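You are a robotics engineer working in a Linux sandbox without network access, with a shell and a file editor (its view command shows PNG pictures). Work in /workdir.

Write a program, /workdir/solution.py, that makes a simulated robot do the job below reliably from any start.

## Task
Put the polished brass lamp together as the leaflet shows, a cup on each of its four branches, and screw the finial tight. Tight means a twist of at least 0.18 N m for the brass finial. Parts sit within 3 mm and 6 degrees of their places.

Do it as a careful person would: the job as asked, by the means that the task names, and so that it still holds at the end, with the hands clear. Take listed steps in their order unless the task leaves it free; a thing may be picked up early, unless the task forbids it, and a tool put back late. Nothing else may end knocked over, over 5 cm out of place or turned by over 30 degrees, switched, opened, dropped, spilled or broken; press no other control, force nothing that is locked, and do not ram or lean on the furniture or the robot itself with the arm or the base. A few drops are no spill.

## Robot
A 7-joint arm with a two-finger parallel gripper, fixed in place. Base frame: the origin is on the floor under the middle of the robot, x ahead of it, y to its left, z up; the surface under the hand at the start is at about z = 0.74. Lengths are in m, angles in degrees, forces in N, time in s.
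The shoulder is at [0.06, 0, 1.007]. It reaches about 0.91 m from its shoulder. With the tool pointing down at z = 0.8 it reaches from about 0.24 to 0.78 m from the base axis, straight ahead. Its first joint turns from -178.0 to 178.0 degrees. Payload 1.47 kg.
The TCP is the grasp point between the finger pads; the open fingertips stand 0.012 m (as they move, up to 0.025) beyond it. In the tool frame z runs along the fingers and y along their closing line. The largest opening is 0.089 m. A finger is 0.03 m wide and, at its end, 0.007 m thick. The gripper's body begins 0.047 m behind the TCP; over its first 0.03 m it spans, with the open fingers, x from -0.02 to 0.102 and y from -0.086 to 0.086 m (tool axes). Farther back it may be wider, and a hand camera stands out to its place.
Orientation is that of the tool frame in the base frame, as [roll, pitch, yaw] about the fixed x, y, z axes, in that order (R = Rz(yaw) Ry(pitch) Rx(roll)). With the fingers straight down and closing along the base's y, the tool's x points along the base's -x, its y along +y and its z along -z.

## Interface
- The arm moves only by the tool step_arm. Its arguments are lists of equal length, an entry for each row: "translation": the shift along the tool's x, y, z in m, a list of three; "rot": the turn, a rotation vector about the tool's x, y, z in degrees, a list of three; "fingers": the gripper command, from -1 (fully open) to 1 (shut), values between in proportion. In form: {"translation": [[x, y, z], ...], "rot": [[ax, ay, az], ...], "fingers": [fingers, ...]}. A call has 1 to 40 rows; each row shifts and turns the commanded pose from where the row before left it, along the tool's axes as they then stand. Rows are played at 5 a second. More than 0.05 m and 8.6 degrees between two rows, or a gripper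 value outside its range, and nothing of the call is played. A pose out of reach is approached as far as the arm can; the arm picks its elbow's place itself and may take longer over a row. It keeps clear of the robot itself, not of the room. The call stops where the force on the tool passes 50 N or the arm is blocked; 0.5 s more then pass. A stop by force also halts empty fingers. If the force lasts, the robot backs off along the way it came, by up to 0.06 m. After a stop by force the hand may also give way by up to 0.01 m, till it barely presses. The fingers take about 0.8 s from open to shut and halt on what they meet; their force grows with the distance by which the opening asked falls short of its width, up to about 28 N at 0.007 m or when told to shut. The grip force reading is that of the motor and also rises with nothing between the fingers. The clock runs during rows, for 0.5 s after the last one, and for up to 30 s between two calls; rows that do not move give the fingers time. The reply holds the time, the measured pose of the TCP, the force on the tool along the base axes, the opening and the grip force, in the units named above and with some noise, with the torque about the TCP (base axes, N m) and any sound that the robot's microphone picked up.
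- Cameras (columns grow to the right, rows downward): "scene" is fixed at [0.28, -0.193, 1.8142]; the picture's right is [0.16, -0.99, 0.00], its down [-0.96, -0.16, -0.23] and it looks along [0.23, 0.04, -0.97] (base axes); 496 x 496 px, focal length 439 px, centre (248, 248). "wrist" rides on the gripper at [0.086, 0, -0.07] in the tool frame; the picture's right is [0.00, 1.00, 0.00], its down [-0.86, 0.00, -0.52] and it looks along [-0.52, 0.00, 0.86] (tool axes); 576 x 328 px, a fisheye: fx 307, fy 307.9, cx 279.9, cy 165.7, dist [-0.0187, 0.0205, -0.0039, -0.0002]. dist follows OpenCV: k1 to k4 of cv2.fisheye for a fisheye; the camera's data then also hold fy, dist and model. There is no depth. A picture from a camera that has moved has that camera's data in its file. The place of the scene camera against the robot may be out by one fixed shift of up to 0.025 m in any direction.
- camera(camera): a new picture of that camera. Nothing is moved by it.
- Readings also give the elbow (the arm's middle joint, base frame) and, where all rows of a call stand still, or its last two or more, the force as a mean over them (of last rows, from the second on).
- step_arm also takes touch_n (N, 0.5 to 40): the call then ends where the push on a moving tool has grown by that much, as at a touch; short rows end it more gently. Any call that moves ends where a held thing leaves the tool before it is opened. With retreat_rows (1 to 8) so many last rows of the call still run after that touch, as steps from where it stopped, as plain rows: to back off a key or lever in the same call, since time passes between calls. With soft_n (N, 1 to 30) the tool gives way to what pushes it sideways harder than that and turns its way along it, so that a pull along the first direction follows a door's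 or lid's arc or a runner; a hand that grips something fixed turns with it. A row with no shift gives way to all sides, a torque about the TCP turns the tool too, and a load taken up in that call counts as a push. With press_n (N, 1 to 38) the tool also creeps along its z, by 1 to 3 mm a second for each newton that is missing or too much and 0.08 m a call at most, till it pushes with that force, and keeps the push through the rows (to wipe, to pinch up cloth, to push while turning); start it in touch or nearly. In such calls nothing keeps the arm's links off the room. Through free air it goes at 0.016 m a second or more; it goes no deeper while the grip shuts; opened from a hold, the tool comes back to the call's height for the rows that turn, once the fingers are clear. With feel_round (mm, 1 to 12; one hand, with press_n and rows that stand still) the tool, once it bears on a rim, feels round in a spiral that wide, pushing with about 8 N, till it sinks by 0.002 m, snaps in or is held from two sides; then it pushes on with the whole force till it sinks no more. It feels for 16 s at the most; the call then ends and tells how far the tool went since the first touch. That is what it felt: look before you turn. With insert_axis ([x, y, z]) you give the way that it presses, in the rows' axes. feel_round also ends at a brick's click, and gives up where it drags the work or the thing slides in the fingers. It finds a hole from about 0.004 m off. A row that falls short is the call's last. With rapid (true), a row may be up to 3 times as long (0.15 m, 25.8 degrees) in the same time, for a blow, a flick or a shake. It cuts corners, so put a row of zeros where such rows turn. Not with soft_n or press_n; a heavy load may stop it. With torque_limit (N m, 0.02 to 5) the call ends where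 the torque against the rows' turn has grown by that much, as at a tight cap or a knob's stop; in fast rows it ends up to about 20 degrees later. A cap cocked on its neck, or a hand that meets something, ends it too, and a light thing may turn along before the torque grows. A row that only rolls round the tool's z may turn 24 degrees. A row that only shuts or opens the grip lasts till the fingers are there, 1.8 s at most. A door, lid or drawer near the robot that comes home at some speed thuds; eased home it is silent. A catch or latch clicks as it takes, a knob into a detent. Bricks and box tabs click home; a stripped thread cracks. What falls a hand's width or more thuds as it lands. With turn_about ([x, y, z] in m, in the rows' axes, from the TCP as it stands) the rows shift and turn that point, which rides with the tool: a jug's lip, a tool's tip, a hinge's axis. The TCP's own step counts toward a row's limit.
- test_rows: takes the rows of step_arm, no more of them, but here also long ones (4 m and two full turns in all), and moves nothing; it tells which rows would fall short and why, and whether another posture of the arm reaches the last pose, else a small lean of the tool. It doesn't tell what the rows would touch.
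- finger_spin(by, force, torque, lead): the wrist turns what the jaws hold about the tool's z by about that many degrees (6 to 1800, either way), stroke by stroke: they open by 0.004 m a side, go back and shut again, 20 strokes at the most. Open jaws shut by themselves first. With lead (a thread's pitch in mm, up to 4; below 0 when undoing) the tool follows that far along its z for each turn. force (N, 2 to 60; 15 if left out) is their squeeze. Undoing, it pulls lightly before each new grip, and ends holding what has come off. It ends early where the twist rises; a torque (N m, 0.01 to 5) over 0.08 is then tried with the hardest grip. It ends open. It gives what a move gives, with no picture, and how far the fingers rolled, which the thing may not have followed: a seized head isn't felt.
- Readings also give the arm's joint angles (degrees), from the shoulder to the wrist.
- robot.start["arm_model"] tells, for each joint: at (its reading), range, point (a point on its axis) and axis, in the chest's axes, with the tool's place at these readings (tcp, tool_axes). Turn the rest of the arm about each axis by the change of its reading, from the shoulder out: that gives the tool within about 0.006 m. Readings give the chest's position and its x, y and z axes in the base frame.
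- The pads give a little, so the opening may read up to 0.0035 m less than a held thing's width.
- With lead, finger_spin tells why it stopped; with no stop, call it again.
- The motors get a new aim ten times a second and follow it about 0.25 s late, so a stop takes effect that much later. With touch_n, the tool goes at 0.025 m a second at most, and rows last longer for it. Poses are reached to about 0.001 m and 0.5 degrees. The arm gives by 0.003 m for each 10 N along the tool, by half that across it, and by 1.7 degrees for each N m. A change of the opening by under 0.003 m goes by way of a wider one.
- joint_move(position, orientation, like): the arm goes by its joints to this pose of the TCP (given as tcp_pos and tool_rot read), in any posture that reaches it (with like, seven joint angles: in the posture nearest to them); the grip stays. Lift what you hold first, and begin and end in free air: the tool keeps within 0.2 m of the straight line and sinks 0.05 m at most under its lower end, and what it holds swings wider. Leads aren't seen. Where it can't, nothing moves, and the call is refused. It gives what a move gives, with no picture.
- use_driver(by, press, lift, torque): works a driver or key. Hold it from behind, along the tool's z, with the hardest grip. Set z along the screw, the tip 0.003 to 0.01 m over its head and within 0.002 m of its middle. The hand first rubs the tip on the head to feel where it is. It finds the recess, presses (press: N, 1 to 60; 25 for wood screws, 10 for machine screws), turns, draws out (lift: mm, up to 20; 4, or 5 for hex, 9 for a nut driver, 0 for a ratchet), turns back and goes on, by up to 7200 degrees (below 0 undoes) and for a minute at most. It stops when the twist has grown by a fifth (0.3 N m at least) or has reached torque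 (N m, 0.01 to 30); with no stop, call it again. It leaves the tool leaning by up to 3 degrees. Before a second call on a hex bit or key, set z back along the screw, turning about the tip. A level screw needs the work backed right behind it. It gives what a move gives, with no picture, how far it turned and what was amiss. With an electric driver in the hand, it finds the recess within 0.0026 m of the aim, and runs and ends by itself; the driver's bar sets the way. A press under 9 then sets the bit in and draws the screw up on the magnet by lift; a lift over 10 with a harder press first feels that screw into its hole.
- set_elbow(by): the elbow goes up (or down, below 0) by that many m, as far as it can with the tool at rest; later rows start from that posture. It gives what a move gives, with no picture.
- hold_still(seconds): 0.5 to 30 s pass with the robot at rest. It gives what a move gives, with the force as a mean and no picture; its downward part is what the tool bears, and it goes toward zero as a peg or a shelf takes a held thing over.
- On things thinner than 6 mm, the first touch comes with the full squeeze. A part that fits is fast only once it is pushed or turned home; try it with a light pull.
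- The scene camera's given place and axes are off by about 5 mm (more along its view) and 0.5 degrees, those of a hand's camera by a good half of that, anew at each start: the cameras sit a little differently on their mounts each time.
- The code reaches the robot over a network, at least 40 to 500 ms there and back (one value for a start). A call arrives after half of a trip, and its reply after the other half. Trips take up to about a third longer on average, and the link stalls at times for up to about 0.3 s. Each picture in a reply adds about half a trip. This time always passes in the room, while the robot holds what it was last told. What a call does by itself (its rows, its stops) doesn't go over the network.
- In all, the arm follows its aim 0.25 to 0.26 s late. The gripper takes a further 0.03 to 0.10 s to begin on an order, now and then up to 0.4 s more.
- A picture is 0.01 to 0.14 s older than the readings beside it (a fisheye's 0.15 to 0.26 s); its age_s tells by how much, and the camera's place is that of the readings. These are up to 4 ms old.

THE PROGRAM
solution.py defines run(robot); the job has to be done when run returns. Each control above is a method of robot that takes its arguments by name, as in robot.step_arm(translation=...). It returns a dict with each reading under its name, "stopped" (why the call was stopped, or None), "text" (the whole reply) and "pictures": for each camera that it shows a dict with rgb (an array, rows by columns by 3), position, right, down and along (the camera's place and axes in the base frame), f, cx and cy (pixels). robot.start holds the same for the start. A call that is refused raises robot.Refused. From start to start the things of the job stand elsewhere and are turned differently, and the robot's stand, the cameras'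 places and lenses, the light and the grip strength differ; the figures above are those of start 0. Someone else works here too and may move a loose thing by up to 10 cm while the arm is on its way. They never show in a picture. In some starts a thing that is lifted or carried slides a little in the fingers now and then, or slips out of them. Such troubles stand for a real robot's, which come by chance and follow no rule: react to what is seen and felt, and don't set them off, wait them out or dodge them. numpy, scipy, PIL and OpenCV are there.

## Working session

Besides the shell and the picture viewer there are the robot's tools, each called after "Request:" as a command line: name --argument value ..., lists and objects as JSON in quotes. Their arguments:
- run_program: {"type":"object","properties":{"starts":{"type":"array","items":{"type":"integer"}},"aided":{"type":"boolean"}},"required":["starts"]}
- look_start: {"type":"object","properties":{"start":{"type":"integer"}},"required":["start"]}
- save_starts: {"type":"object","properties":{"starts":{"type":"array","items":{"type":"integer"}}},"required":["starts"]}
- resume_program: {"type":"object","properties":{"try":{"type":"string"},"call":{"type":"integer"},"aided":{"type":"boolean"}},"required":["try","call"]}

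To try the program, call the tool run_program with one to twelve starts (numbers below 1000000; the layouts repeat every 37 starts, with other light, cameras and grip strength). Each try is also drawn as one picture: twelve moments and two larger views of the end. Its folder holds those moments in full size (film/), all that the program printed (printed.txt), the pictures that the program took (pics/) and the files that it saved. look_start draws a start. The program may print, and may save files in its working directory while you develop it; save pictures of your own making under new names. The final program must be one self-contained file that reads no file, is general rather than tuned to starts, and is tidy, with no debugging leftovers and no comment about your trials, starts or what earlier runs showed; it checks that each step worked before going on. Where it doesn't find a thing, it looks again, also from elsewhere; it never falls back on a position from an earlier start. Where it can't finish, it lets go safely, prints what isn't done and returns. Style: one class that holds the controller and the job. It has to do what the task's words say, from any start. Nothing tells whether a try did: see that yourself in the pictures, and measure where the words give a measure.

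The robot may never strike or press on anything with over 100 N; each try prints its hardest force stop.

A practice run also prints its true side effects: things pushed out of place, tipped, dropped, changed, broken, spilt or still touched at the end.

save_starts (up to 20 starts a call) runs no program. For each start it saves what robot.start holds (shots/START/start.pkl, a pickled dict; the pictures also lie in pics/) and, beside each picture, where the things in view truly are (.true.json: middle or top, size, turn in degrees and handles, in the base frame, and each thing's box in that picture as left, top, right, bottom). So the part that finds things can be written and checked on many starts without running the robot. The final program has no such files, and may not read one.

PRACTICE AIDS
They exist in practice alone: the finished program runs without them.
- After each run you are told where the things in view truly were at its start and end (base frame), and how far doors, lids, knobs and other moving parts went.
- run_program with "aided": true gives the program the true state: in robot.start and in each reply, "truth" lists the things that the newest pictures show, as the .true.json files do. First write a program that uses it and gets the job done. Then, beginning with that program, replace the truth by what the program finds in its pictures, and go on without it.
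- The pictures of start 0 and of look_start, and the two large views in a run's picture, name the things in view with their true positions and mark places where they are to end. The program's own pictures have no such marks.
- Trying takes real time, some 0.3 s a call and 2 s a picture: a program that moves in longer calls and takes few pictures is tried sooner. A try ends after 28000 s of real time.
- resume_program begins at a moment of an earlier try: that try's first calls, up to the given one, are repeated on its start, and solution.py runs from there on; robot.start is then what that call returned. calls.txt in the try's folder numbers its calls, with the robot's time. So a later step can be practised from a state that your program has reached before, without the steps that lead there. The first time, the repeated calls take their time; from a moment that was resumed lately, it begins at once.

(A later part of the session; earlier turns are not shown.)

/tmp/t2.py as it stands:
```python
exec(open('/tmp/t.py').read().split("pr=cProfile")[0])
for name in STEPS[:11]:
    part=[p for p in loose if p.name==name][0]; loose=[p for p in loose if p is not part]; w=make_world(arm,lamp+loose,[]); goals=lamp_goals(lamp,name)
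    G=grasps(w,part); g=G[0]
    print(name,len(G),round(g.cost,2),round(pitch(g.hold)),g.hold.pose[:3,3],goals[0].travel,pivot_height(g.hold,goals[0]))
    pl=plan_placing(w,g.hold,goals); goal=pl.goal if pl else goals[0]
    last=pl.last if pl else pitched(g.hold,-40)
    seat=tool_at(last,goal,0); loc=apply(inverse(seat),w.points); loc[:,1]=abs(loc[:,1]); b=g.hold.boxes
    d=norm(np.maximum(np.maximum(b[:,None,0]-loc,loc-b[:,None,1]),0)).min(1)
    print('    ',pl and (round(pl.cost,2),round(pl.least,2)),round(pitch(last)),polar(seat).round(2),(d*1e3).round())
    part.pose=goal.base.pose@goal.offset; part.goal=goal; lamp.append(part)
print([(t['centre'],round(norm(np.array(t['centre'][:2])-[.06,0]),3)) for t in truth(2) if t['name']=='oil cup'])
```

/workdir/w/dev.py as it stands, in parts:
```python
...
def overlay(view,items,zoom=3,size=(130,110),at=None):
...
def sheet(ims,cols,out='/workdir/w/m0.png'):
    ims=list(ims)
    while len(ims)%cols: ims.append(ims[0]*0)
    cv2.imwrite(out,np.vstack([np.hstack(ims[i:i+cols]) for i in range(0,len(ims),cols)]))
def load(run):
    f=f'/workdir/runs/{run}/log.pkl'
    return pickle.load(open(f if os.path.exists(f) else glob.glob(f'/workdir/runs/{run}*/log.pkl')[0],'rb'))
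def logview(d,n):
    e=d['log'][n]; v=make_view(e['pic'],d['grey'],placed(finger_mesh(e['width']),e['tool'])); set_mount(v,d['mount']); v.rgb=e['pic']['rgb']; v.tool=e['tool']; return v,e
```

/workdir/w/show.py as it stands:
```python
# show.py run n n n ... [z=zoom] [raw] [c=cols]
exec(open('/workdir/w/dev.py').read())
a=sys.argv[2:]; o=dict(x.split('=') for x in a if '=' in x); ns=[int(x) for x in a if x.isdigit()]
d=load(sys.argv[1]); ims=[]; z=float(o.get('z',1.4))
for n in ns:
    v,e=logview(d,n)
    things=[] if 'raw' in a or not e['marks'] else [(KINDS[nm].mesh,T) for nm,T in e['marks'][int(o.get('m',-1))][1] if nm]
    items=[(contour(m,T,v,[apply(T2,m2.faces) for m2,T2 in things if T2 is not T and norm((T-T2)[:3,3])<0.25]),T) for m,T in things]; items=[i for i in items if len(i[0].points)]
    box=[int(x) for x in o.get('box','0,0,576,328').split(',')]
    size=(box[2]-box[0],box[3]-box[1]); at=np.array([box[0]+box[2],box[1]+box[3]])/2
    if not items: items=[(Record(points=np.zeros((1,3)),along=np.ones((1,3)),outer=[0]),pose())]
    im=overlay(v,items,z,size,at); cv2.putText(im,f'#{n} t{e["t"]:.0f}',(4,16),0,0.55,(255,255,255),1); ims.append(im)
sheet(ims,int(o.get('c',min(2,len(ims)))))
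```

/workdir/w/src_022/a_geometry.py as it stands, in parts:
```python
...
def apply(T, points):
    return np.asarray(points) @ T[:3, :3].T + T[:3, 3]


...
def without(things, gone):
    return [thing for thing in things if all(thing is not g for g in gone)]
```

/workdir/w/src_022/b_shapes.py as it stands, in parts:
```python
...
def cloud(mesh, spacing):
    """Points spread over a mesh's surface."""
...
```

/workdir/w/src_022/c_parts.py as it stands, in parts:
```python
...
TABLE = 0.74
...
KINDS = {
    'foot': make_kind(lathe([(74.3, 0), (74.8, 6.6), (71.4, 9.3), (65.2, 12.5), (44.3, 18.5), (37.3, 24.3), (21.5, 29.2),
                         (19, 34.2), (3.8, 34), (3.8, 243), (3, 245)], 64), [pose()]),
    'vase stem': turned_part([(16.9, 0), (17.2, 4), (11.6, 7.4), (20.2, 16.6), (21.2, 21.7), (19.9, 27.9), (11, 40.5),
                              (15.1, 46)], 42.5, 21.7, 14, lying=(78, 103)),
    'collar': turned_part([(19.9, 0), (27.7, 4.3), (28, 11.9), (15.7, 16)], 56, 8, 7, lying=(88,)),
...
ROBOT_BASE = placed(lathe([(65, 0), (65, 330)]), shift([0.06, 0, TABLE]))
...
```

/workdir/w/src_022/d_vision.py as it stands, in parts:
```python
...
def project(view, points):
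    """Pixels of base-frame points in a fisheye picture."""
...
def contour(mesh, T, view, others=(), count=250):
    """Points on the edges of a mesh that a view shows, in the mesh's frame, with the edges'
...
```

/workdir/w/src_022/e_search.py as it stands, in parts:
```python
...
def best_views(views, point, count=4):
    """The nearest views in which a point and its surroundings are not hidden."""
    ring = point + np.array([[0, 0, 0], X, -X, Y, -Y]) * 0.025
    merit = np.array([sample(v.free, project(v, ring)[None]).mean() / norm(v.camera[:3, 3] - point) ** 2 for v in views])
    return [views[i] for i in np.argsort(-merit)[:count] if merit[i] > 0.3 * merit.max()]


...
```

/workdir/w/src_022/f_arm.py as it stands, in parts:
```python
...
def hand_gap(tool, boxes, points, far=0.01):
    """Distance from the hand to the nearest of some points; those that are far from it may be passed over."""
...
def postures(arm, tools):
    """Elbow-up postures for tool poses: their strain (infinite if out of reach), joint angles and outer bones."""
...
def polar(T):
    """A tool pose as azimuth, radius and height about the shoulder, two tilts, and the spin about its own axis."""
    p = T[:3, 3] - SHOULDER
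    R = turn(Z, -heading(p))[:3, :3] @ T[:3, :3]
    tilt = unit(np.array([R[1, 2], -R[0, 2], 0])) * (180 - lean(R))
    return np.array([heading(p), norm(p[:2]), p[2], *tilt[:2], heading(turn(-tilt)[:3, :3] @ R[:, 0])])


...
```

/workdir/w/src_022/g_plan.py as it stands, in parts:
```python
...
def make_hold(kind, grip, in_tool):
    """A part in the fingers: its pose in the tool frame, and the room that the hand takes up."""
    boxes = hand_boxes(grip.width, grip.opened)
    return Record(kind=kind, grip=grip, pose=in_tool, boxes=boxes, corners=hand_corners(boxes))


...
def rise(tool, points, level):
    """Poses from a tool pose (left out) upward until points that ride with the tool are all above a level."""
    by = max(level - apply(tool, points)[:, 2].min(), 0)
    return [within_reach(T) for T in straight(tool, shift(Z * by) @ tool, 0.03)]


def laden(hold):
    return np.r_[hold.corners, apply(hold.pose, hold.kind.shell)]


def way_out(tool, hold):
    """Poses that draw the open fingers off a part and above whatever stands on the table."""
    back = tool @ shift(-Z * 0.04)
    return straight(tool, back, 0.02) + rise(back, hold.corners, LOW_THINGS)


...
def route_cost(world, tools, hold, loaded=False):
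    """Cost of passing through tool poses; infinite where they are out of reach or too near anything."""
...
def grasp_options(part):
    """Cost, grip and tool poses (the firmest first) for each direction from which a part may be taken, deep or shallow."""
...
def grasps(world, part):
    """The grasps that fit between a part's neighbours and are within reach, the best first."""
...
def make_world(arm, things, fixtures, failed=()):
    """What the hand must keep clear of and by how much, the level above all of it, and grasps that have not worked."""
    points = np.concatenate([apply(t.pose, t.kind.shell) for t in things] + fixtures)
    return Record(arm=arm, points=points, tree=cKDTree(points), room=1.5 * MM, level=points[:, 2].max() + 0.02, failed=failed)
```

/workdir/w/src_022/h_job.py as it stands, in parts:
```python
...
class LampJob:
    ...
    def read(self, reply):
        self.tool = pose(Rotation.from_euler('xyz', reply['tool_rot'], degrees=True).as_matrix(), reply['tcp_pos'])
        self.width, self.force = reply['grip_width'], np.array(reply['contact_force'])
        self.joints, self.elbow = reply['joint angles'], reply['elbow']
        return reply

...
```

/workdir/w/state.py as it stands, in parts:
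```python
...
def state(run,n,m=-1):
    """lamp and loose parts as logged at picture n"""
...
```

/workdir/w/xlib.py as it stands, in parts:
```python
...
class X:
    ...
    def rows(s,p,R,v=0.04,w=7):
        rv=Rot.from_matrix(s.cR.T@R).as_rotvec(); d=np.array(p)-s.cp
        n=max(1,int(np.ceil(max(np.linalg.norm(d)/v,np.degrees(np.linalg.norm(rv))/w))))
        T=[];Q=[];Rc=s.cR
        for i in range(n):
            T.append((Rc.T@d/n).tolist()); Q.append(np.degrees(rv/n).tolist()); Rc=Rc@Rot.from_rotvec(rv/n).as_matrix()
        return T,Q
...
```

```bash
cd /workdir; grep -v "^ *route\|track" runs/022_start108/printed.txt | sed 's/  */ /g' | cut -c1-330 | head -48; echo; grep "survey\|PICK\|Trouble\|PLACE" runs/022_start103/printed.txt | sed 's/  */ /g' | cut -c1-420 | head -24
```

```text
 69.8 #21 calibrate [ 3.0585 0.7916 -2.2319] [-0.1404 0.1504 0.0747] -0.0003 foot [473.3 292.9 740. ] ln0.0 hd0 
 69.8 #21 survey large dish 406,544 0 q57; small dish 336,262 0 q74; branch ring 570,571 0 q58; collar 571,689 0 q63; cup 271,0 0 q44; cup 669,-85 0 q57; cup 304,-138 0 q47; cup 422,-157 0 q61; vase stem 278,558 0 q59; branch 355,128 4 q51; beaded stem 439,766 0 q57; branch 548,58 7 q60; branch 317,355 4 q53; branch 425,30 10 q3
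== 69.8 PICK small dish [336.4 261.5 740. ] ln0.0 hd0 grip 26 pitch -0 cost 0.85 [43.42 0.38 -0.23 0. 0. 1.58]
 108.2 #22 sight small dish [336.7 261.1 740. ] ln0.0 hd-135 q[74] 
 111.5 play 3 touch_n=5.0 [335.4 260.7 777.4] F [-0.1 0.7 -0.3] T [0.0, -0.01, 0.02] w 0.038 
 111.5 #23 sight small dish [337. 260.8 740. ] ln0.0 hd-135 q[54] 
 115.1 play 1 touch_n=5.0 [337.1 260.3 773.5] F [ 1.1 -0.1 0.4] T [-0.06, 0.0, 0.0] w 0.038 
 118.2 #24 find_in_hand [-0.3 0. 18.8] pitch 0.6 roll 0.1 w0.026 q51>51 
 118.2 PLACE table [ 540. -100. 740.] ln0.0 hd180 None [-11.76 0.49 -0.23 -0.01 -0.66 11.98]
 129.6 #25 find_in_hand [-0.4 -0.4 18.6] pitch 0.3 roll 0.2 w0.026 q55>55 
 133.4 play 1 touch_n=4.1 [ 540.3 -101. 781.3] F [ 0.5 0.4 -1.9] T [0.01, 0.02, 0.01] w 0.026 
 134.6 play 3 touch_n=4.1 [ 540.3 -100.4 775.9] F [ 0.2 -0.3 -2. ] T [0.01, 0.03, 0.02] w 0.026 
 135.7 play 3 touch_n=4.1 [ 540.2 -100.7 773.6] F [-0.2 -0.3 -2.5] T [-0.01, -0.01, -0.02] w 0.026 row 3: the force on the tool changed 
 135.7 #25 lower above 0.0 F [-0.2 -0.3 -2.5] 
== 137.8 PICK cup [270.7 0.4 740. ] ln0.0 hd-0 grip 46 pitch -10 cost 1.51 [ 0.11 0.21 -0.23 0.02 10. -0.11]
 152.9 #26 sight cup [270.8 0.3 740. ] ln0.0 hd-180 q[71] 
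 156.1 play 3 touch_n=5.0 [273.7 0. 781.1] F [0.6 0. 0.6] T [-0.02, 0.0, -0.03] w 0.059 
 156.1 #27 sight cup [270.7 0.6 740. ] ln0.0 hd-180 q[62] 
 159.6 play 1 touch_n=5.0 [271.1 -0.1 776.4] F [-0.6 -0.2 0. ] T [0.04, -0.01, 0.03] w 0.0589 
 163.2 #28 find_in_hand [ 2. -0. 7.2] pitch -10.7 roll 0.2 w0.0441 q55>55 
 163.2 PLACE table [300. 440. 740.] ln0.0 hd-120 None [61.39 0.5 -0.23 0.15 10.74 -1.7 ]
 175.5 #29 find_in_hand [ 2. -0.3 6.9] pitch -10.9 roll 0.3 w0.0441 q57>57 
 178.4 play 1 touch_n=3.0 [299. 438.4 784. ] F [ 0.3 -0.3 -0.8] T [-0.03, -0.01, 0.0] w 0.0441 
 179.6 play 3 touch_n=3.0 [299.6 439. 776.8] F [ 0. -0.6 -0.9] T [-0.01, 0.01, 0.0] w 0.0441 
 180.6 play 3 touch_n=3.0 [300.7 438.7 776.4] F [ 0.7 -0.3 -0.5] T [-0.05, -0.06, -0.01] w 0.0441 row 3: the force on the tool changed 
 180.6 #29 lower above 0.8 F [ 0.7 -0.3 -0.5] 
== 182.7 PICK cup [669.4 -85.1 740. ] ln0.0 hd-0 grip 46 pitch -0 cost 1.63 [-7.95 0.62 -0.23 0. -0. -7.05]
 199.4 #30 sight cup [669.1 -84.5 740. ] ln0.0 hd165 q[81] 
 202.5 play 4 touch_n=5.0 [668.6 -83.9 780.7] F [-0.4 0.5 0. ] T [0.02, -0.02, -0.01] w 0.0586 
 202.5 #31 sight cup [668.8 -84.4 740. ] ln0.0 hd165 q[71] 
 207.0 play 1 touch_n=5.0 [668.6 -84.3 776.4] F [-0.1 -0.1 -0.6] T [-0.01, 0.01, -0.05] w 0.0586 
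 210.6 #32 find_in_hand [ 1.1 -0. 7. ] pitch -0.9 roll -0.0 w0.0436 q65>65 
 210.6 PLACE table [440. -60. 740.] ln0.0 hd180 None [-9. 0.38 -0.23 -0.11 0.92 8.56]
 216.3 #33 find_in_hand [ 1.6 -0.5 7. ] pitch -1.2 roll 0.0 w0.0436 q64>64 
 219.8 play 1 touch_n=3.0 [437. -60.4 781.9] F [ 0.2 -0.8 -1.6] T [0.04, 0.04, 0.03] w 0.0436 
 221.4 play 3 touch_n=3.0 [439.2 -60.2 776.8] F [ 0.5 0.4 -0.3] T [0.05, -0.01, -0.02] w 0.0436 row 3: the force on the tool changed 
 221.4 #33 lower above 1.2 F [ 0.5 0.4 -0.3] 
== 223.5 PICK slim stem [584.3 363.1 740. ] ln0.0 hd0 grip 24 pitch -0 cost 1.86 [34.7 0.64 -0.22 0. -0. -4.7 ]
 255.0 #34 sight slim stem [584.2 362.1 740. ] ln0.0 hd-150 q[67] 
 257.8 play 3 touch_n=5.0 [584.7 360.6 791.3] F [ 0.6 -1.6 0.3] T [0.03, 0.0, -0.03] w 0.0362 
 257.8 #35 sight slim stem [584. 362.3 740. ] ln0.0 hd-150 q[60] 
 261.3 play 1 touch_n=5.0 [584.4 361.9 786. ] F [-0.3 0. 0.4] T [0.02, 0.0, 0.0] w 0.0362 
 264.4 #36 find_in_hand [-0.3 0.3 17.9] pitch -0.4 roll -0.0 w0.0236 q61>61 
 264.4 PLACE table [500. -20. 740.] ln0.0 hd180 None [-2.57 0.44 -0.22 0.03 0.44 2.23]
 271.2 #37 find_in_hand [-0.3 -0.4 17.4] pitch -0.2 roll 0.1 w0.0236 q63>63 
 274.8 play 1 touch_n=2.7 [499.6 -19.5 794.5] F [-0.2 -0.3 -0.2] T [0.05, 0.01, 0.0] w 0.0236 
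 275.9 play 3 touch_n=2.7 [499.9 -21.7 787.9] F [ 0.2 -0.4 -1.9] T [0.0, -0.02, 0.01] w 0.0236 
 277.1 play 3 touch_n=2.7 [499.8 -20.4 786.3] F [-0.7 0.7 1.3] T [0.03, 0.01, -0.01] w 0.0236 row 3: the force on the tool changed 

 78.2 #21 survey large dish 490,189 0 q62; small dish 364,-78 0 q70; branch ring 380,322 0 q60; collar 595,340 0 q73; cup 527,-505 0 q60; cup 404,-463 0 q63; cup 571,-403 0 q59; cup 377,-319 0 q72; vase stem 339,115 0 q60; branch 293,-217 4 q47; branch 311,-466 4 q60; branch 464,-158 4 q50; finial 351,-185 0 q50; beaded stem 395,397 0 q56; branch 594,-290 2 q33; slim stem 659,121 0 q70 
== 78.2 PICK small dish [363.6 -77.7 740. ] ln0.0 hd-0 grip 26 pitch 0 cost 1.60 [-14.35 0.31 -0.23 0. -0. -0.65]
 127.6 PLACE table [420. 60. 740.] ln0.0 hd180 None [ 9.58 0.37 -0.23 -1.04 -0.06 -9.29]
== 142.6 PICK slim stem [659.5 121.4 740. ] ln0.0 hd0 grip 24 pitch -0 cost 1.70 [11.45 0.61 -0.22 -0. -0. 48.55]
 188.1 PLACE table [400. -60. 740.] ln0.0 hd180 None [-10.05 0.34 -0.22 -0.42 0.62 9.88]
== 204.2 PICK vase stem [339.1 115.1 740. ] ln0.0 hd-0 grip 42 pitch -10 cost 1.37 [22.45 0.3 -0.24 -1.31 9.91 7.55]
 231.0 PLACE lamp [590.6 -11.2 774. ] ln0.0 hd90 -42 [ -1.29 0.53 -0.2 10.28 0.32 -88.32]
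== 273.2 PICK collar [594.7 340.3 740. ] ln0.0 hd-0 grip 56 pitch 0 cost 0.93 [32.47 0.63 -0.24 -0. 0. -2.47]
Trouble: the collar has slipped out of the fingers
 360.5 #53 survey large dish 490,189 0 q61; small dish 421,61 0 q72; collar 607,338 0 q72; branch ring 380,322 0 q58; cup 527,-505 0 q62; cup 404,-463 0 q68; cup 570,-403 0 q61; cup 377,-319 0 q74; branch 293,-217 4 q50; branch 311,-466 4 q62; branch 464,-158 4 q50; finial 351,-185 0 q47; beaded stem 395,397 0 q55; branch 594,-290 2 q35; slim stem 401,-60 0 q55 
== 360.5 PICK small dish [421.3 61.2 740. ] ln0.0 hd0 grip 26 pitch -0 cost 1.48 [ 9.62 0.37 -0.23 0. 0. 5.38]
 408.0 PLACE table [380. 60. 740.] ln0.0 hd180 None [ 10.67 0.32 -0.23 -0.43 0.18 -10.13]
== 422.4 PICK slim stem [400.8 -60.1 740. ] ln0.0 hd-0 grip 24 pitch -10 cost 1.59 [-10.04 0.35 -0.22 0.86 9.96 -4.96]
Trouble: the slim stem is not where it was seen
 515.8 #75 survey large dish 490,189 0 q62; small dish 383,60 0 q71; collar 607,338 0 q73; branch ring 380,322 0 q59; cup 527,-505 0 q60; cup 404,-463 0 q66; cup 571,-403 0 q60; cup 377,-319 0 q72; branch 293,-217 4 q49; branch 310,-466 4 q62; branch 464,-158 4 q50; finial 351,-185 0 q48; beaded stem 395,397 0 q55; branch 594,-290 2 q35; slim stem 464,-56 0 q73 
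== 515.8 PICK small dish [382.5 60.2 740. ] ln0.0 hd0 grip 26 pitch 0 cost 1.48 [10.57 0.33 -0.23 0. 0. 4.43]
 563.4 PLACE table [360. 40. 740.] ln0.0 hd180 None [ 7.66 0.3 -0.23 -0.45 0.05 -7.6 ]
== 577.1 PICK slim stem [463.8 -56. 740. ] ln0.0 hd-0 grip 24 pitch 0 cost 1.67 [-7.89 0.41 -0.22 0. -0. -7.11]
 622.1 PLACE table [440. -80. 740.] ln0.0 hd180 None [-11.84 0.39 -0.22 -0.07 0.53 12.06]
== 633.6 PICK collar [606.9 337.8 740. ] ln0.0 hd0 grip 56 pitch 0 cost 0.97 [31.7 0.64 -0.24 0. 0. 28.3 ]
 654.8 PLACE lamp [590.6 -11.2 820. ] ln0.0 hd90 -42 [ -1.14 0.53 -0.17 0.33 0.18 -89.17]
== 692.8 PICK large dish [490.4 188.8 740. ] ln0.0 hd-0 grip 26 pitch -0 cost 1.41 [23.69 0.47 -0.23 0. 0. 6.31]
 725.2 PLACE lamp [590.9 -11.1 836. ] ln0.0 hd90 -42 [ -1.21 0.53 -0.13 0.49 -0.03 -88.73]
== 772.3 PICK beaded stem [394.6 397.3 740. ] ln0.0 hd0 grip 32 pitch 0 cost 0.82 [49.9 0.52 -0.23 0. -0. -4.9 ]
```

```bash
cd /workdir; grep -v "^ *route\|track" runs/022_start108/printed.txt | sed 's/  */ /g' | grep -A14 "PICK collar" | cut -c1-420 | head -30;  grep "PICK\|PLACE\|Trouble" runs/022_start108/printed.txt | sed 's/  */ /g' | cut -c1-140 | tail -32 | uniq; echo; grep "survey\|PICK\|Trouble\|PLACE" runs/022_start103/printed.txt | sed 's/  */ /g' | cut -c1-330 | tail -n +25 | head -14
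```

```text
== 346.3 PICK collar [570.7 689.3 740. ] ln0.0 hd0 grip 56 pitch 42 cost 4.24 [ 53.41 0.85 -0.24 4.82 -41.72 6.59]
 358.8 #44 sight collar [571. 688.7 740. ] ln0.0 hd-120 q[81] 
 363.1 play 4 touch_n=5.0 [566.2 679.6 773.3] F [-0.5 0.5 -0.2] T [0.03, 0.01, -0.01] w 0.0681 row 4: the force on the tool changed 
Trouble: the hand met something on its way to the collar
 425.0 #60 find_crown q[] 
 425.0 #60 survey large dish 406,544 0 q62; small dish 540,-100 0 q77; collar 628,674 0 q60; branch ring 570,572 0 q59; cup 422,-156 0 q62; cup 304,-138 0 q48; cup 440,-60 0 q63; cup 300,439 0 q70; beaded stem 439,766 0 q59; branch 355,128 4 q50; branch 547,58 7 q60; branch 425,30 10 q42; branch 317,355 4 q53; finial 300,172 0 q51; slim stem 500,-20 0 q70 
== 425.0 PICK small dish [ 539.8 -100.2 740. ] ln0.0 hd-0 grip 26 pitch 0 cost 1.36 [-11.8 0.49 -0.23 -0. 0. -3.2 ]
 465.3 #61 sight small dish [ 539.8 -100.5 740. ] ln0.0 hd165 q[77] 
 469.5 play 3 touch_n=5.0 [ 538. -100.3 776.2] F [-0.3 0.6 0.2] T [0.02, -0.05, 0.01] w 0.038 
 469.5 #62 sight small dish [ 540. -100.7 740. ] ln0.0 hd165 q[57] 
 473.0 play 1 touch_n=5.0 [ 540.3 -100.5 773.1] F [0. 0.3 0.9] T [-0.03, -0.01, -0.03] w 0.038 
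 476.1 #63 find_in_hand [-0.6 0.1 18.8] pitch -0.1 roll 0.3 w0.0243 q55>55 
 476.1 PLACE table [ 540. -100. 740.] ln0.0 hd180 None [-11.74 0.49 -0.23 -0.32 0.04 12.01]
 478.9 #64 find_in_hand [-0.8 0.2 18.3] pitch 0.2 roll 0.5 w0.0243 q57>57 
 481.0 play 1 touch_n=4.1 [540.1 -99.7 780.2] F [-0.1 0.3 -2.2] T [0.04, -0.02, 0.0] w 0.0243 
== 570.4 PICK branch ring [570.3 571.5 740. ] ln0.0 hd60 grip 57 pitch 20 cost 3.21 [ 48.23 0.77 -0.24 -1.13 -19.97 -3.23]
 594.3 PLACE table [300. 260. 740.] ln0.0 hd150 None [47.78 0.35 -0.24 19.17 -0.88 87.16]
Trouble: there is no way to take the collar
== 669.0 PICK small dish [542. -99.8 740. ] ln0.0 hd0 grip 26 pitch 0 cost 1.39 [-11.7 0.49 -0.23 -0. 0. -3.3 ]
 715.6 PLACE table [ 540. -100. 740.] ln0.0 hd180 None [-11.73 0.49 -0.23 -0.44 0.43 12.07]
== 730.0 PICK cup [439.4 -59.3 740. ] ln0.0 hd-0 grip 46 pitch -10 cost 1.74 [-8.9 0.39 -0.23 1.06 9.94 -6.1 ]
 763.6 PLACE table [440. -60. 740.] ln0.0 hd180 None [-8.99 0.39 -0.23 -1.1 9.87 8.69]
== 774.0 PICK slim stem [499.9 -21.4 740. ] ln0.0 hd0 grip 24 pitch 0 cost 1.75 [-2.79 0.44 -0.22 0. 0. 2.79]
 809.5 PLACE table [500. -20. 740.] ln0.0 hd180 None [-2.58 0.44 -0.22 -0.25 0.5 2.49]
Trouble: there is no way to take the collar
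== 878.0 PICK cup [438.8 -59.6 740. ] ln0.0 hd-0 grip 46 pitch -10 cost 1.71 [-8.96 0.38 -0.23 1.05 9.94 -6.04]
 931.7 PLACE table [440. -60. 740.] ln0.0 hd180 None [-8.89 0.38 -0.23 -1.49 10.76 8.72]
Trouble: there is no way to take the collar
== 1016.6 PICK cup [439.7 -59.6 740. ] ln0.0 hd-0 grip 46 pitch -10 cost 1.72 [-8.94 0.39 -0.23 1.06 9.94 -6.06]
 1070.5 PLACE table [440. -60. 740.] ln0.0 hd180 None [-9.01 0.38 -0.23 -1.42 9.84 9.32]
Trouble: there is no way to take the collar
== 1154.7 PICK cup [440.7 -59.6 740. ] ln0.0 hd-0 grip 46 pitch -10 cost 1.71 [-8.92 0.39 -0.23 1.06 9.94 -6.08]
 1207.5 PLACE table [440. -60. 740.] ln0.0 hd180 None [-8.96 0.39 -0.23 -1.78 10.57 8.82]
Trouble: there is no way to take the collar
== 1291.4 PICK cup [438.5 -60.5 740. ] ln0.0 hd-0 grip 46 pitch -10 cost 1.72 [-9.11 0.38 -0.23 1.03 9.95 -5.89]
 1339.0 PLACE table [440. -60. 740.] ln0.0 hd180 None [-8.92 0.39 -0.23 -2.03 9.78 8.93]
Trouble: there is no way to take the collar
== 1415.8 PICK cup [440.4 -59.1 740. ] ln0.0 hd-0 grip 46 pitch -10 cost 1.71 [-8.85 0.39 -0.23 1.07 9.94 -6.15]
 1467.8 PLACE table [440. -60. 740.] ln0.0 hd180 None [-8.97 0.39 -0.23 -1.57 10.2 9.09]
Trouble: there is no way to take the collar

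 798.2 PLACE lamp [590.7 -10.9 862. ] ln0.0 hd90 -42 [ -1.14 0.53 -0.1 0.08 -0.5 -88.88]
Trouble: the beaded stem has slipped out of the fingers
 868.2 #114 survey small dish 361,43 0 q71; branch ring 380,322 0 q61; cup 527,-505 0 q60; cup 404,-463 0 q62; cup 571,-403 0 q59; cup 377,-319 0 q72; branch 293,-217 4 q48; branch 311,-466 4 q62; branch 464,-158 4 q52; finial 351,-185 0 q45; branch 594,-290 2 q36; beaded stem 514,5 119 q29; slim stem 440,-79 0 q71 
== 868.2 PICK slim stem [440.4 -79. 740. ] ln0.0 hd0 grip 24 pitch 0 cost 0.27 [-11.72 0.39 -0.22 0. -0. -3.28]
 916.8 PLACE table [480. 200. 740.] ln0.0 hd-150 None [25.53 0.47 -0.22 -0.03 0.21 4.55]
== 932.4 PICK branch [ 506.4 -160.1 759.4] ln4.2 hd177 grip 21 pitch -10 cost 1.95 [-23.37 0.4 -0.23 10.83 -0.49 -69.64]
 962.6 PLACE table [358.8 236.7 759.4] ln4.2 hd-60 None [26.51 0.38 -0.23 3.85 10.2 3.6 ]
Trouble: there is no way to take the beaded stem
 1055.4 #138 survey small dish 361,43 0 q72; branch ring 380,322 0 q60; cup 527,-505 0 q61; cup 404,-463 0 q62; cup 570,-403 0 q60; cup 377,-319 0 q72; branch 378,202 4 q46; branch 293,-217 4 q52; branch 311,-466 4 q62; finial 351,-185 0 q45; branch 594,-291 3 q36; beaded stem 514,5 121 q29; slim stem 480,201 0 q72 
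Trouble: there is no way to take the beaded stem
 1160.2 #158 survey small dish 361,43 0 q71; branch ring 380,322 0 q61; cup 527,-505 0 q59; cup 571,-403 0 q61; cup 377,-319 0 q73; cup 404,-462 0 q63; branch 378,202 4 q45; branch 293,-217 4 q49; branch 311,-466 4 q59; finial 351,-185 0 q44; beaded stem 514,6 120 q30; branch 594,-290 3 q34; slim stem 480,201 0 q71 
Trouble: there is no way to take the beaded stem
 1260.4 #176 survey small dish 361,43 0 q69; branch ring 380,322 0 q59; cup 528,-505 0 q57; cup 570,-403 0 q59; cup 404,-462 0 q66; cup 377,-319 0 q70; branch 378,202 4 q46; branch 293,-217 4 q45; branch 310,-466 4 q63; finial 351,-185 0 q45; beaded stem 515,6 124 q28; slim stem 480,201 0 q70; branch 594,-291 3 q42 
Trouble: there is no way to take the beaded stem
```

```bash
cd /workdir; cat w/state.py w/t2.py; OMP_NUM_THREADS=1 python w/show.py 022_start108 44 45 46 47 raw z=1.2; cp w/m0.png w/m1.png; grep -n "" runs/022_start108/calls.txt | grep -i " 3[56][0-9]\.[0-9]" | cut -c1-200; cat > /tmp/v.py <<'EOF'
exec(open('/workdir/w/dev.py').read())
ims=[]
for run,a,n,nm in [('022_start103',123,12,'beaded stem')]:
    d=load(run); views=[logview(d,i)[0] for i in range(a,a+n+4)]
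    last=next(e for e in d['log'][a+n-1:] if any(m[0]=='survey' for m in e['marks'])); things=[m for m in last['marks'] if m[0]=='survey'][0][1]
    T=next(T for k,T in things if k==nm); P=apply(T,KINDS[nm].middle); print(T)
    for v in best_views(views,P,8):
        ims.append(overlay(v,[(contour(KINDS[nm].mesh,T,v,count=30),T)],3,(120,110),project(v,P)))
sheet(ims,4)
EOF
OMP_NUM_THREADS=1 python /tmp/v.py
```

```text
exec(open('/workdir/w/dev.py').read())
def state(run,n,m=-1):
    """lamp and loose parts as logged at picture n"""
    d=load(run); marks=d['log'][n]['marks'][m][1]; s=int(run.split('start')[1])
    arm=make_arm(pickle.load(open(f'/workdir/shots/{s%37}/start.pkl','rb')))
    parts=[make_part(nm,T) for nm,T in marks if nm]; lamp=[parts[0]]; loose=[]
    for p in parts[1:]:
        try: goals=lamp_goals(lamp,p.name)
        except StopIteration: goals=[]
        g=min(goals,key=lambda g:np.dot(apart(g.base.pose@g.offset,p.pose),(1,1e-4)),default=None)
        if g is not None and apart(g.base.pose@g.offset,p.pose)[0]<0.009: p.goal=g; lamp.append(p)
        else: loose.append(p)
    return d,arm,lamp,loose
exec(open('/workdir/w/state.py').read()); exec(open('/workdir/w/feas.py').read().split('\n',1)[1].split("if __name__")[0].replace('class Dry(LampJob)',open('/workdir/w/src/h_job.py').read()+'\nclass Dry(LampJob)'))
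run,n=sys.argv[1],int(sys.argv[2]); s=int(run.split('start')[1])
for ln,yaw in ((0,0),(180,0),(65.6,0),(65.6,170)):
    d,arm,lamp,loose=state(run,n)
    job=Dry(Record(start=pickle.load(open(f'shots/{s}/start.pkl','rb')))); job.line=[]; job.lamp=lamp; job.fixtures=[cloud(ROBOT_BASE,0.02)]
    job.outline=ConvexHull([p.pose[:2,3] for p in layout(s)]).equations
    cup=loose[0]; cup.pose=rested(cup.kind,shift(cup.pose[:3,3])@turn(Z,yaw)@turn(Y,ln)); job.loose=loose; t0=time.time()
    try:
        while job.missing(): job.mount_part(job.missing()[0])
    except RuntimeError as e: job.line.append(str(e))
    print(ln,yaw,f'{time.time()-t0:.0f}s',*job.line,flush=True)
170:170 351.3 s step_arm
171:171 358.8 s step_arm
172:172 359.1 s camera
173:173 363.1 s step_arm
174:174 364.1 s step_arm
175:175 367.0 s step_arm
176:176 367.9 s step_arm
177:177 369.5 s joint_move
[[ 0.5117  0.0194 -0.8589  0.5304]
 [-0.0038 -0.9997 -0.0248  0.0059]
 [-0.8591  0.0159 -0.5115  0.7686]
 [ 0.      0.      0.      1.    ]]
```

View /workdir/w/m0.png

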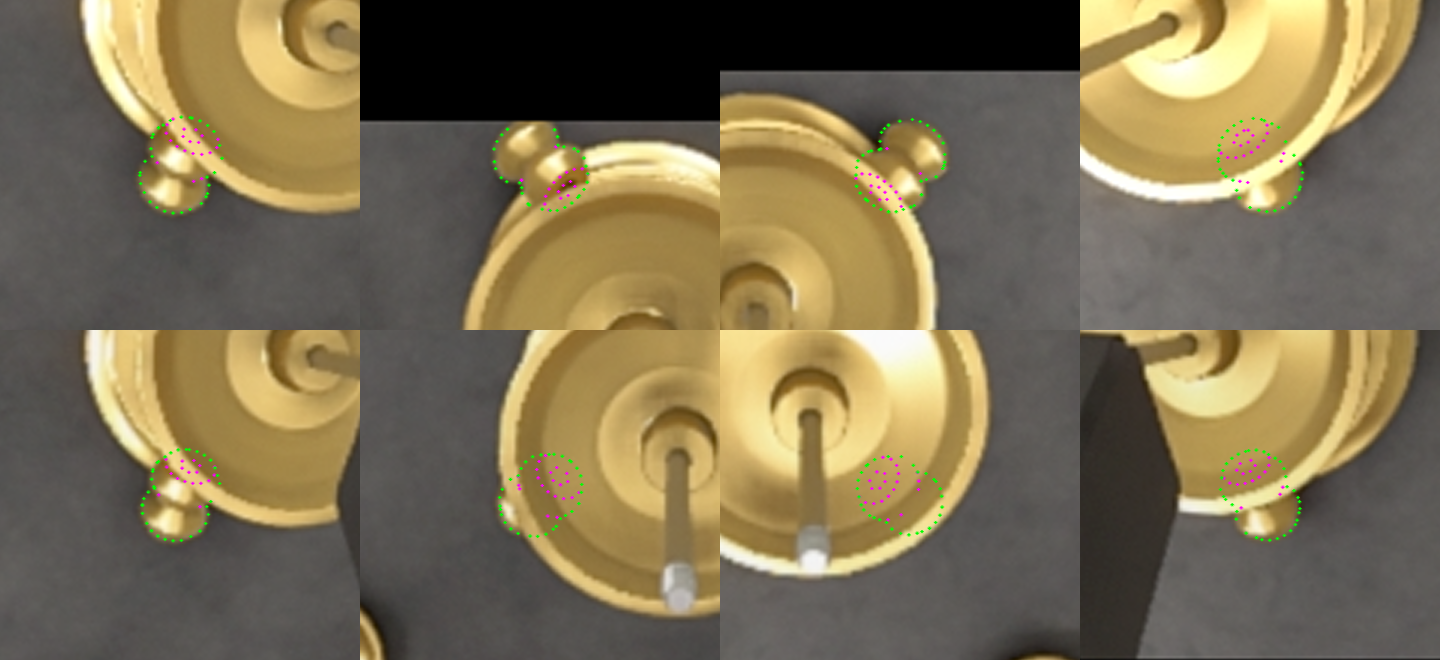

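View /workdir/w/m1.png

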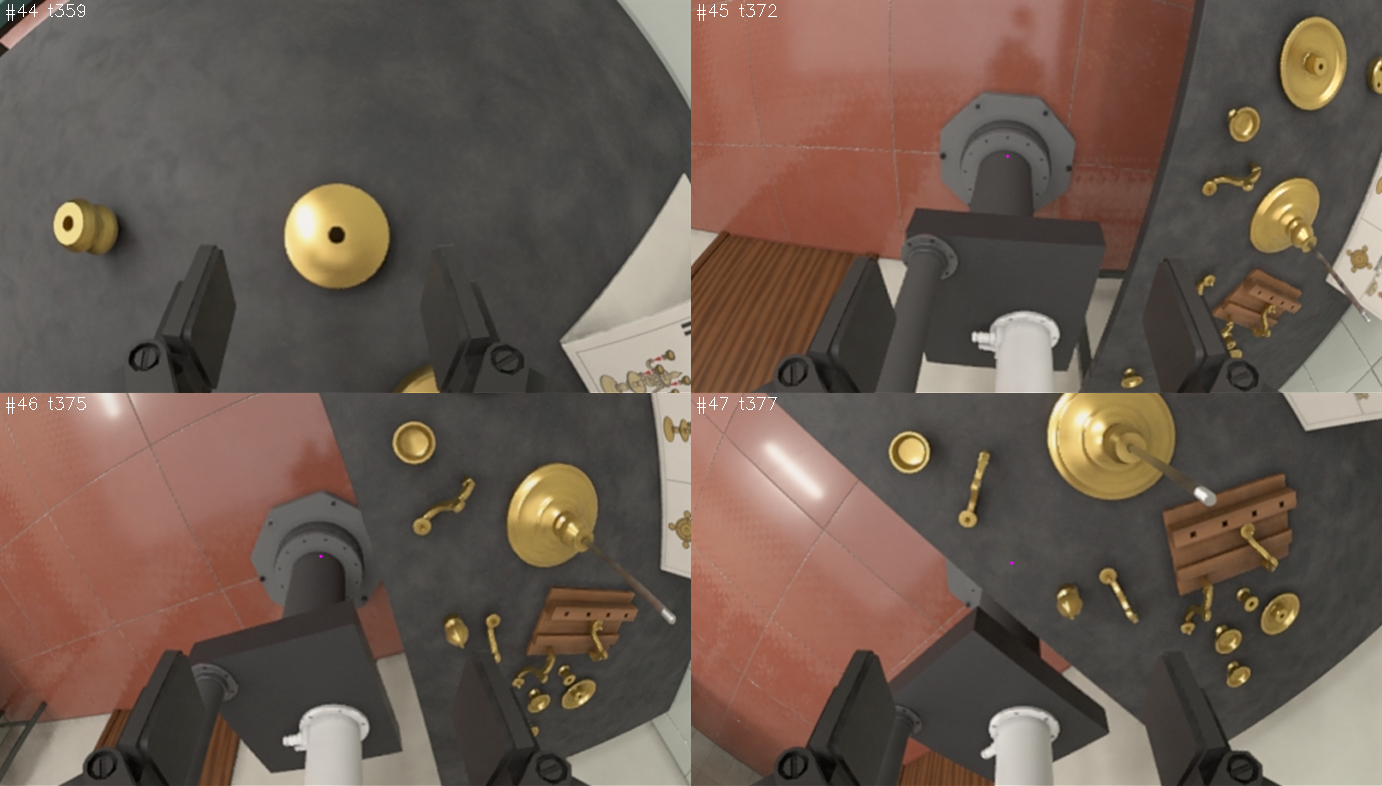

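```bash
cd /workdir; cat > w/why.py <<'EOF'
exec(open('/workdir/w/state.py').read())
run,n,name=sys.argv[1],int(sys.argv[2]),sys.argv[3]
d,arm,lamp,loose=state(run,n); part=next(p for p in loose if p.name==name)
world=make_world(arm,without(lamp+loose,[part]),[cloud(ROBOT_BASE,0.02)])
t0=time.time(); G=grasps(world,part); print(len(G),'grasps',time.time()-t0)
for g in G[:12]:
    out=way_out(g.tool,g.hold); wi=rise(out[-1],g.hold.corners,world.level)[::-1]+out[-1:]; lift=rise(g.tool,laden(g.hold),world.level)
    print(f'{g.cost:.2f}',polar(g.tool).round(2),'out',route_cost(world,out,g.hold),'in',route_cost(world,wi,g.hold),'lift',route_cost(world,lift[1:],g.hold,True))
own=apply(part.pose, part.kind.points[::2]); rows=[]
for cost,grip,tools in grasp_options(part):
    hold=make_hold(part.kind,grip,None)
    for extra,tool in tools:
        rows.append((tool,apply(tool, hold.corners)[:, 2].min()-TABLE,hand_gap(tool, hold.boxes, own),hand_gap(tool, hold.boxes, world.points)))
st,q,_=postures(arm,[r[0] for r in rows]); ok=np.array([[r[1]>0.0009,r[2]>0.0003,r[3]>0.0015] for r in rows]); ok=np.c_[ok,np.isfinite(st)]
print(Counter(map(lambda r:tuple(map(int,r)),ok)))
for r,o,s_,qq in zip(rows,ok,st,q):
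    if o[1:].all() and len(sys.argv)>4: print(polar(r[0]).round(2),np.round(np.array(r[1:])*1e3,1),round(s_,2),qq.round())
EOF
export OMP_NUM_THREADS=1; python w/why.py 022_start103 138 'beaded stem'; python w/why.py 022_start108 60 collar v | head -30; python - <<'EOF'
import pickle
m=pickle.load(open('/workdir/shots/0/start.pkl','rb'))['arm_model']; print(m)
EOF
```

```text
4 grasps 0.1703324317932129
2.23 [  0.66   0.44  -0.24   0.61 -34.99   0.99] out 0.21478485247114107 in 0.4854892411477276 lift inf
2.23 [  0.66   0.44  -0.23   0.61 -34.99   0.99] out 0.21373859637688558 in 0.4857795984494242 lift inf
2.67 [  0.66   0.44  -0.23   0.73 -41.99   1.  ] out 0.2614465903312942 in 0.4984520299712135 lift inf
2.68 [  0.66   0.44  -0.24   0.73 -41.99   1.  ] out 0.26790904409130795 in 0.4980514972448704 lift inf
Counter({(0, 1, 0, 0): 93, (1, 1, 0, 0): 62, (0, 1, 0, 1): 60, (1, 1, 0, 1): 54, (1, 1, 1, 0): 13, (0, 1, 1, 0): 12, (0, 1, 1, 1): 11, (1, 1, 1, 1): 7})
0 grasps 0.7660987377166748
Counter({(0, 1, 1, 0): 2659, (1, 1, 1, 0): 829, (0, 1, 0, 0): 243, (0, 1, 0, 1): 10, (1, 1, 0, 0): 3})
{'at': [-60.89, -9.78, 0.17, 110.27, 0.03, 79.5, 119.25], 'range': [[-175.0, 175.0], [-116.0, 118.0], [-175.0, 175.0], [-3.0, 181.0], [-175.0, 175.0], [-95.0, 178.0], [-175.0, 175.0]], 'point': [[0.06, 0.0, 0.0], [0.06, 0.0, 0.0], [0.0358, 0.0435, 0.2887], [0.0611, -0.0016, 0.2977], [0.2327, -0.3077, 0.3115], [0.2327, -0.3077, 0.3115], [0.2698, -0.374, 0.2145]], 'axis': [[0.0, 0.0, 1.0], [0.8737, 0.4865, 0.0], [-0.0826, 0.1484, 0.9855], [0.8723, 0.489, -0.0005], [0.4807, -0.8578, -0.1821], [0.8723, 0.4889, -0.0001], [0.0, -0.0001, -1.0]], 'slides': [False, False, False, False, False, False, False], 'tcp': [0.2698, -0.374, 0.0647], 'tool_axes': [[-1.0, -0.0004, 0.0], [-0.0004, 1.0, -0.0001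], [0.0, -0.0001, -1.0]]}
```

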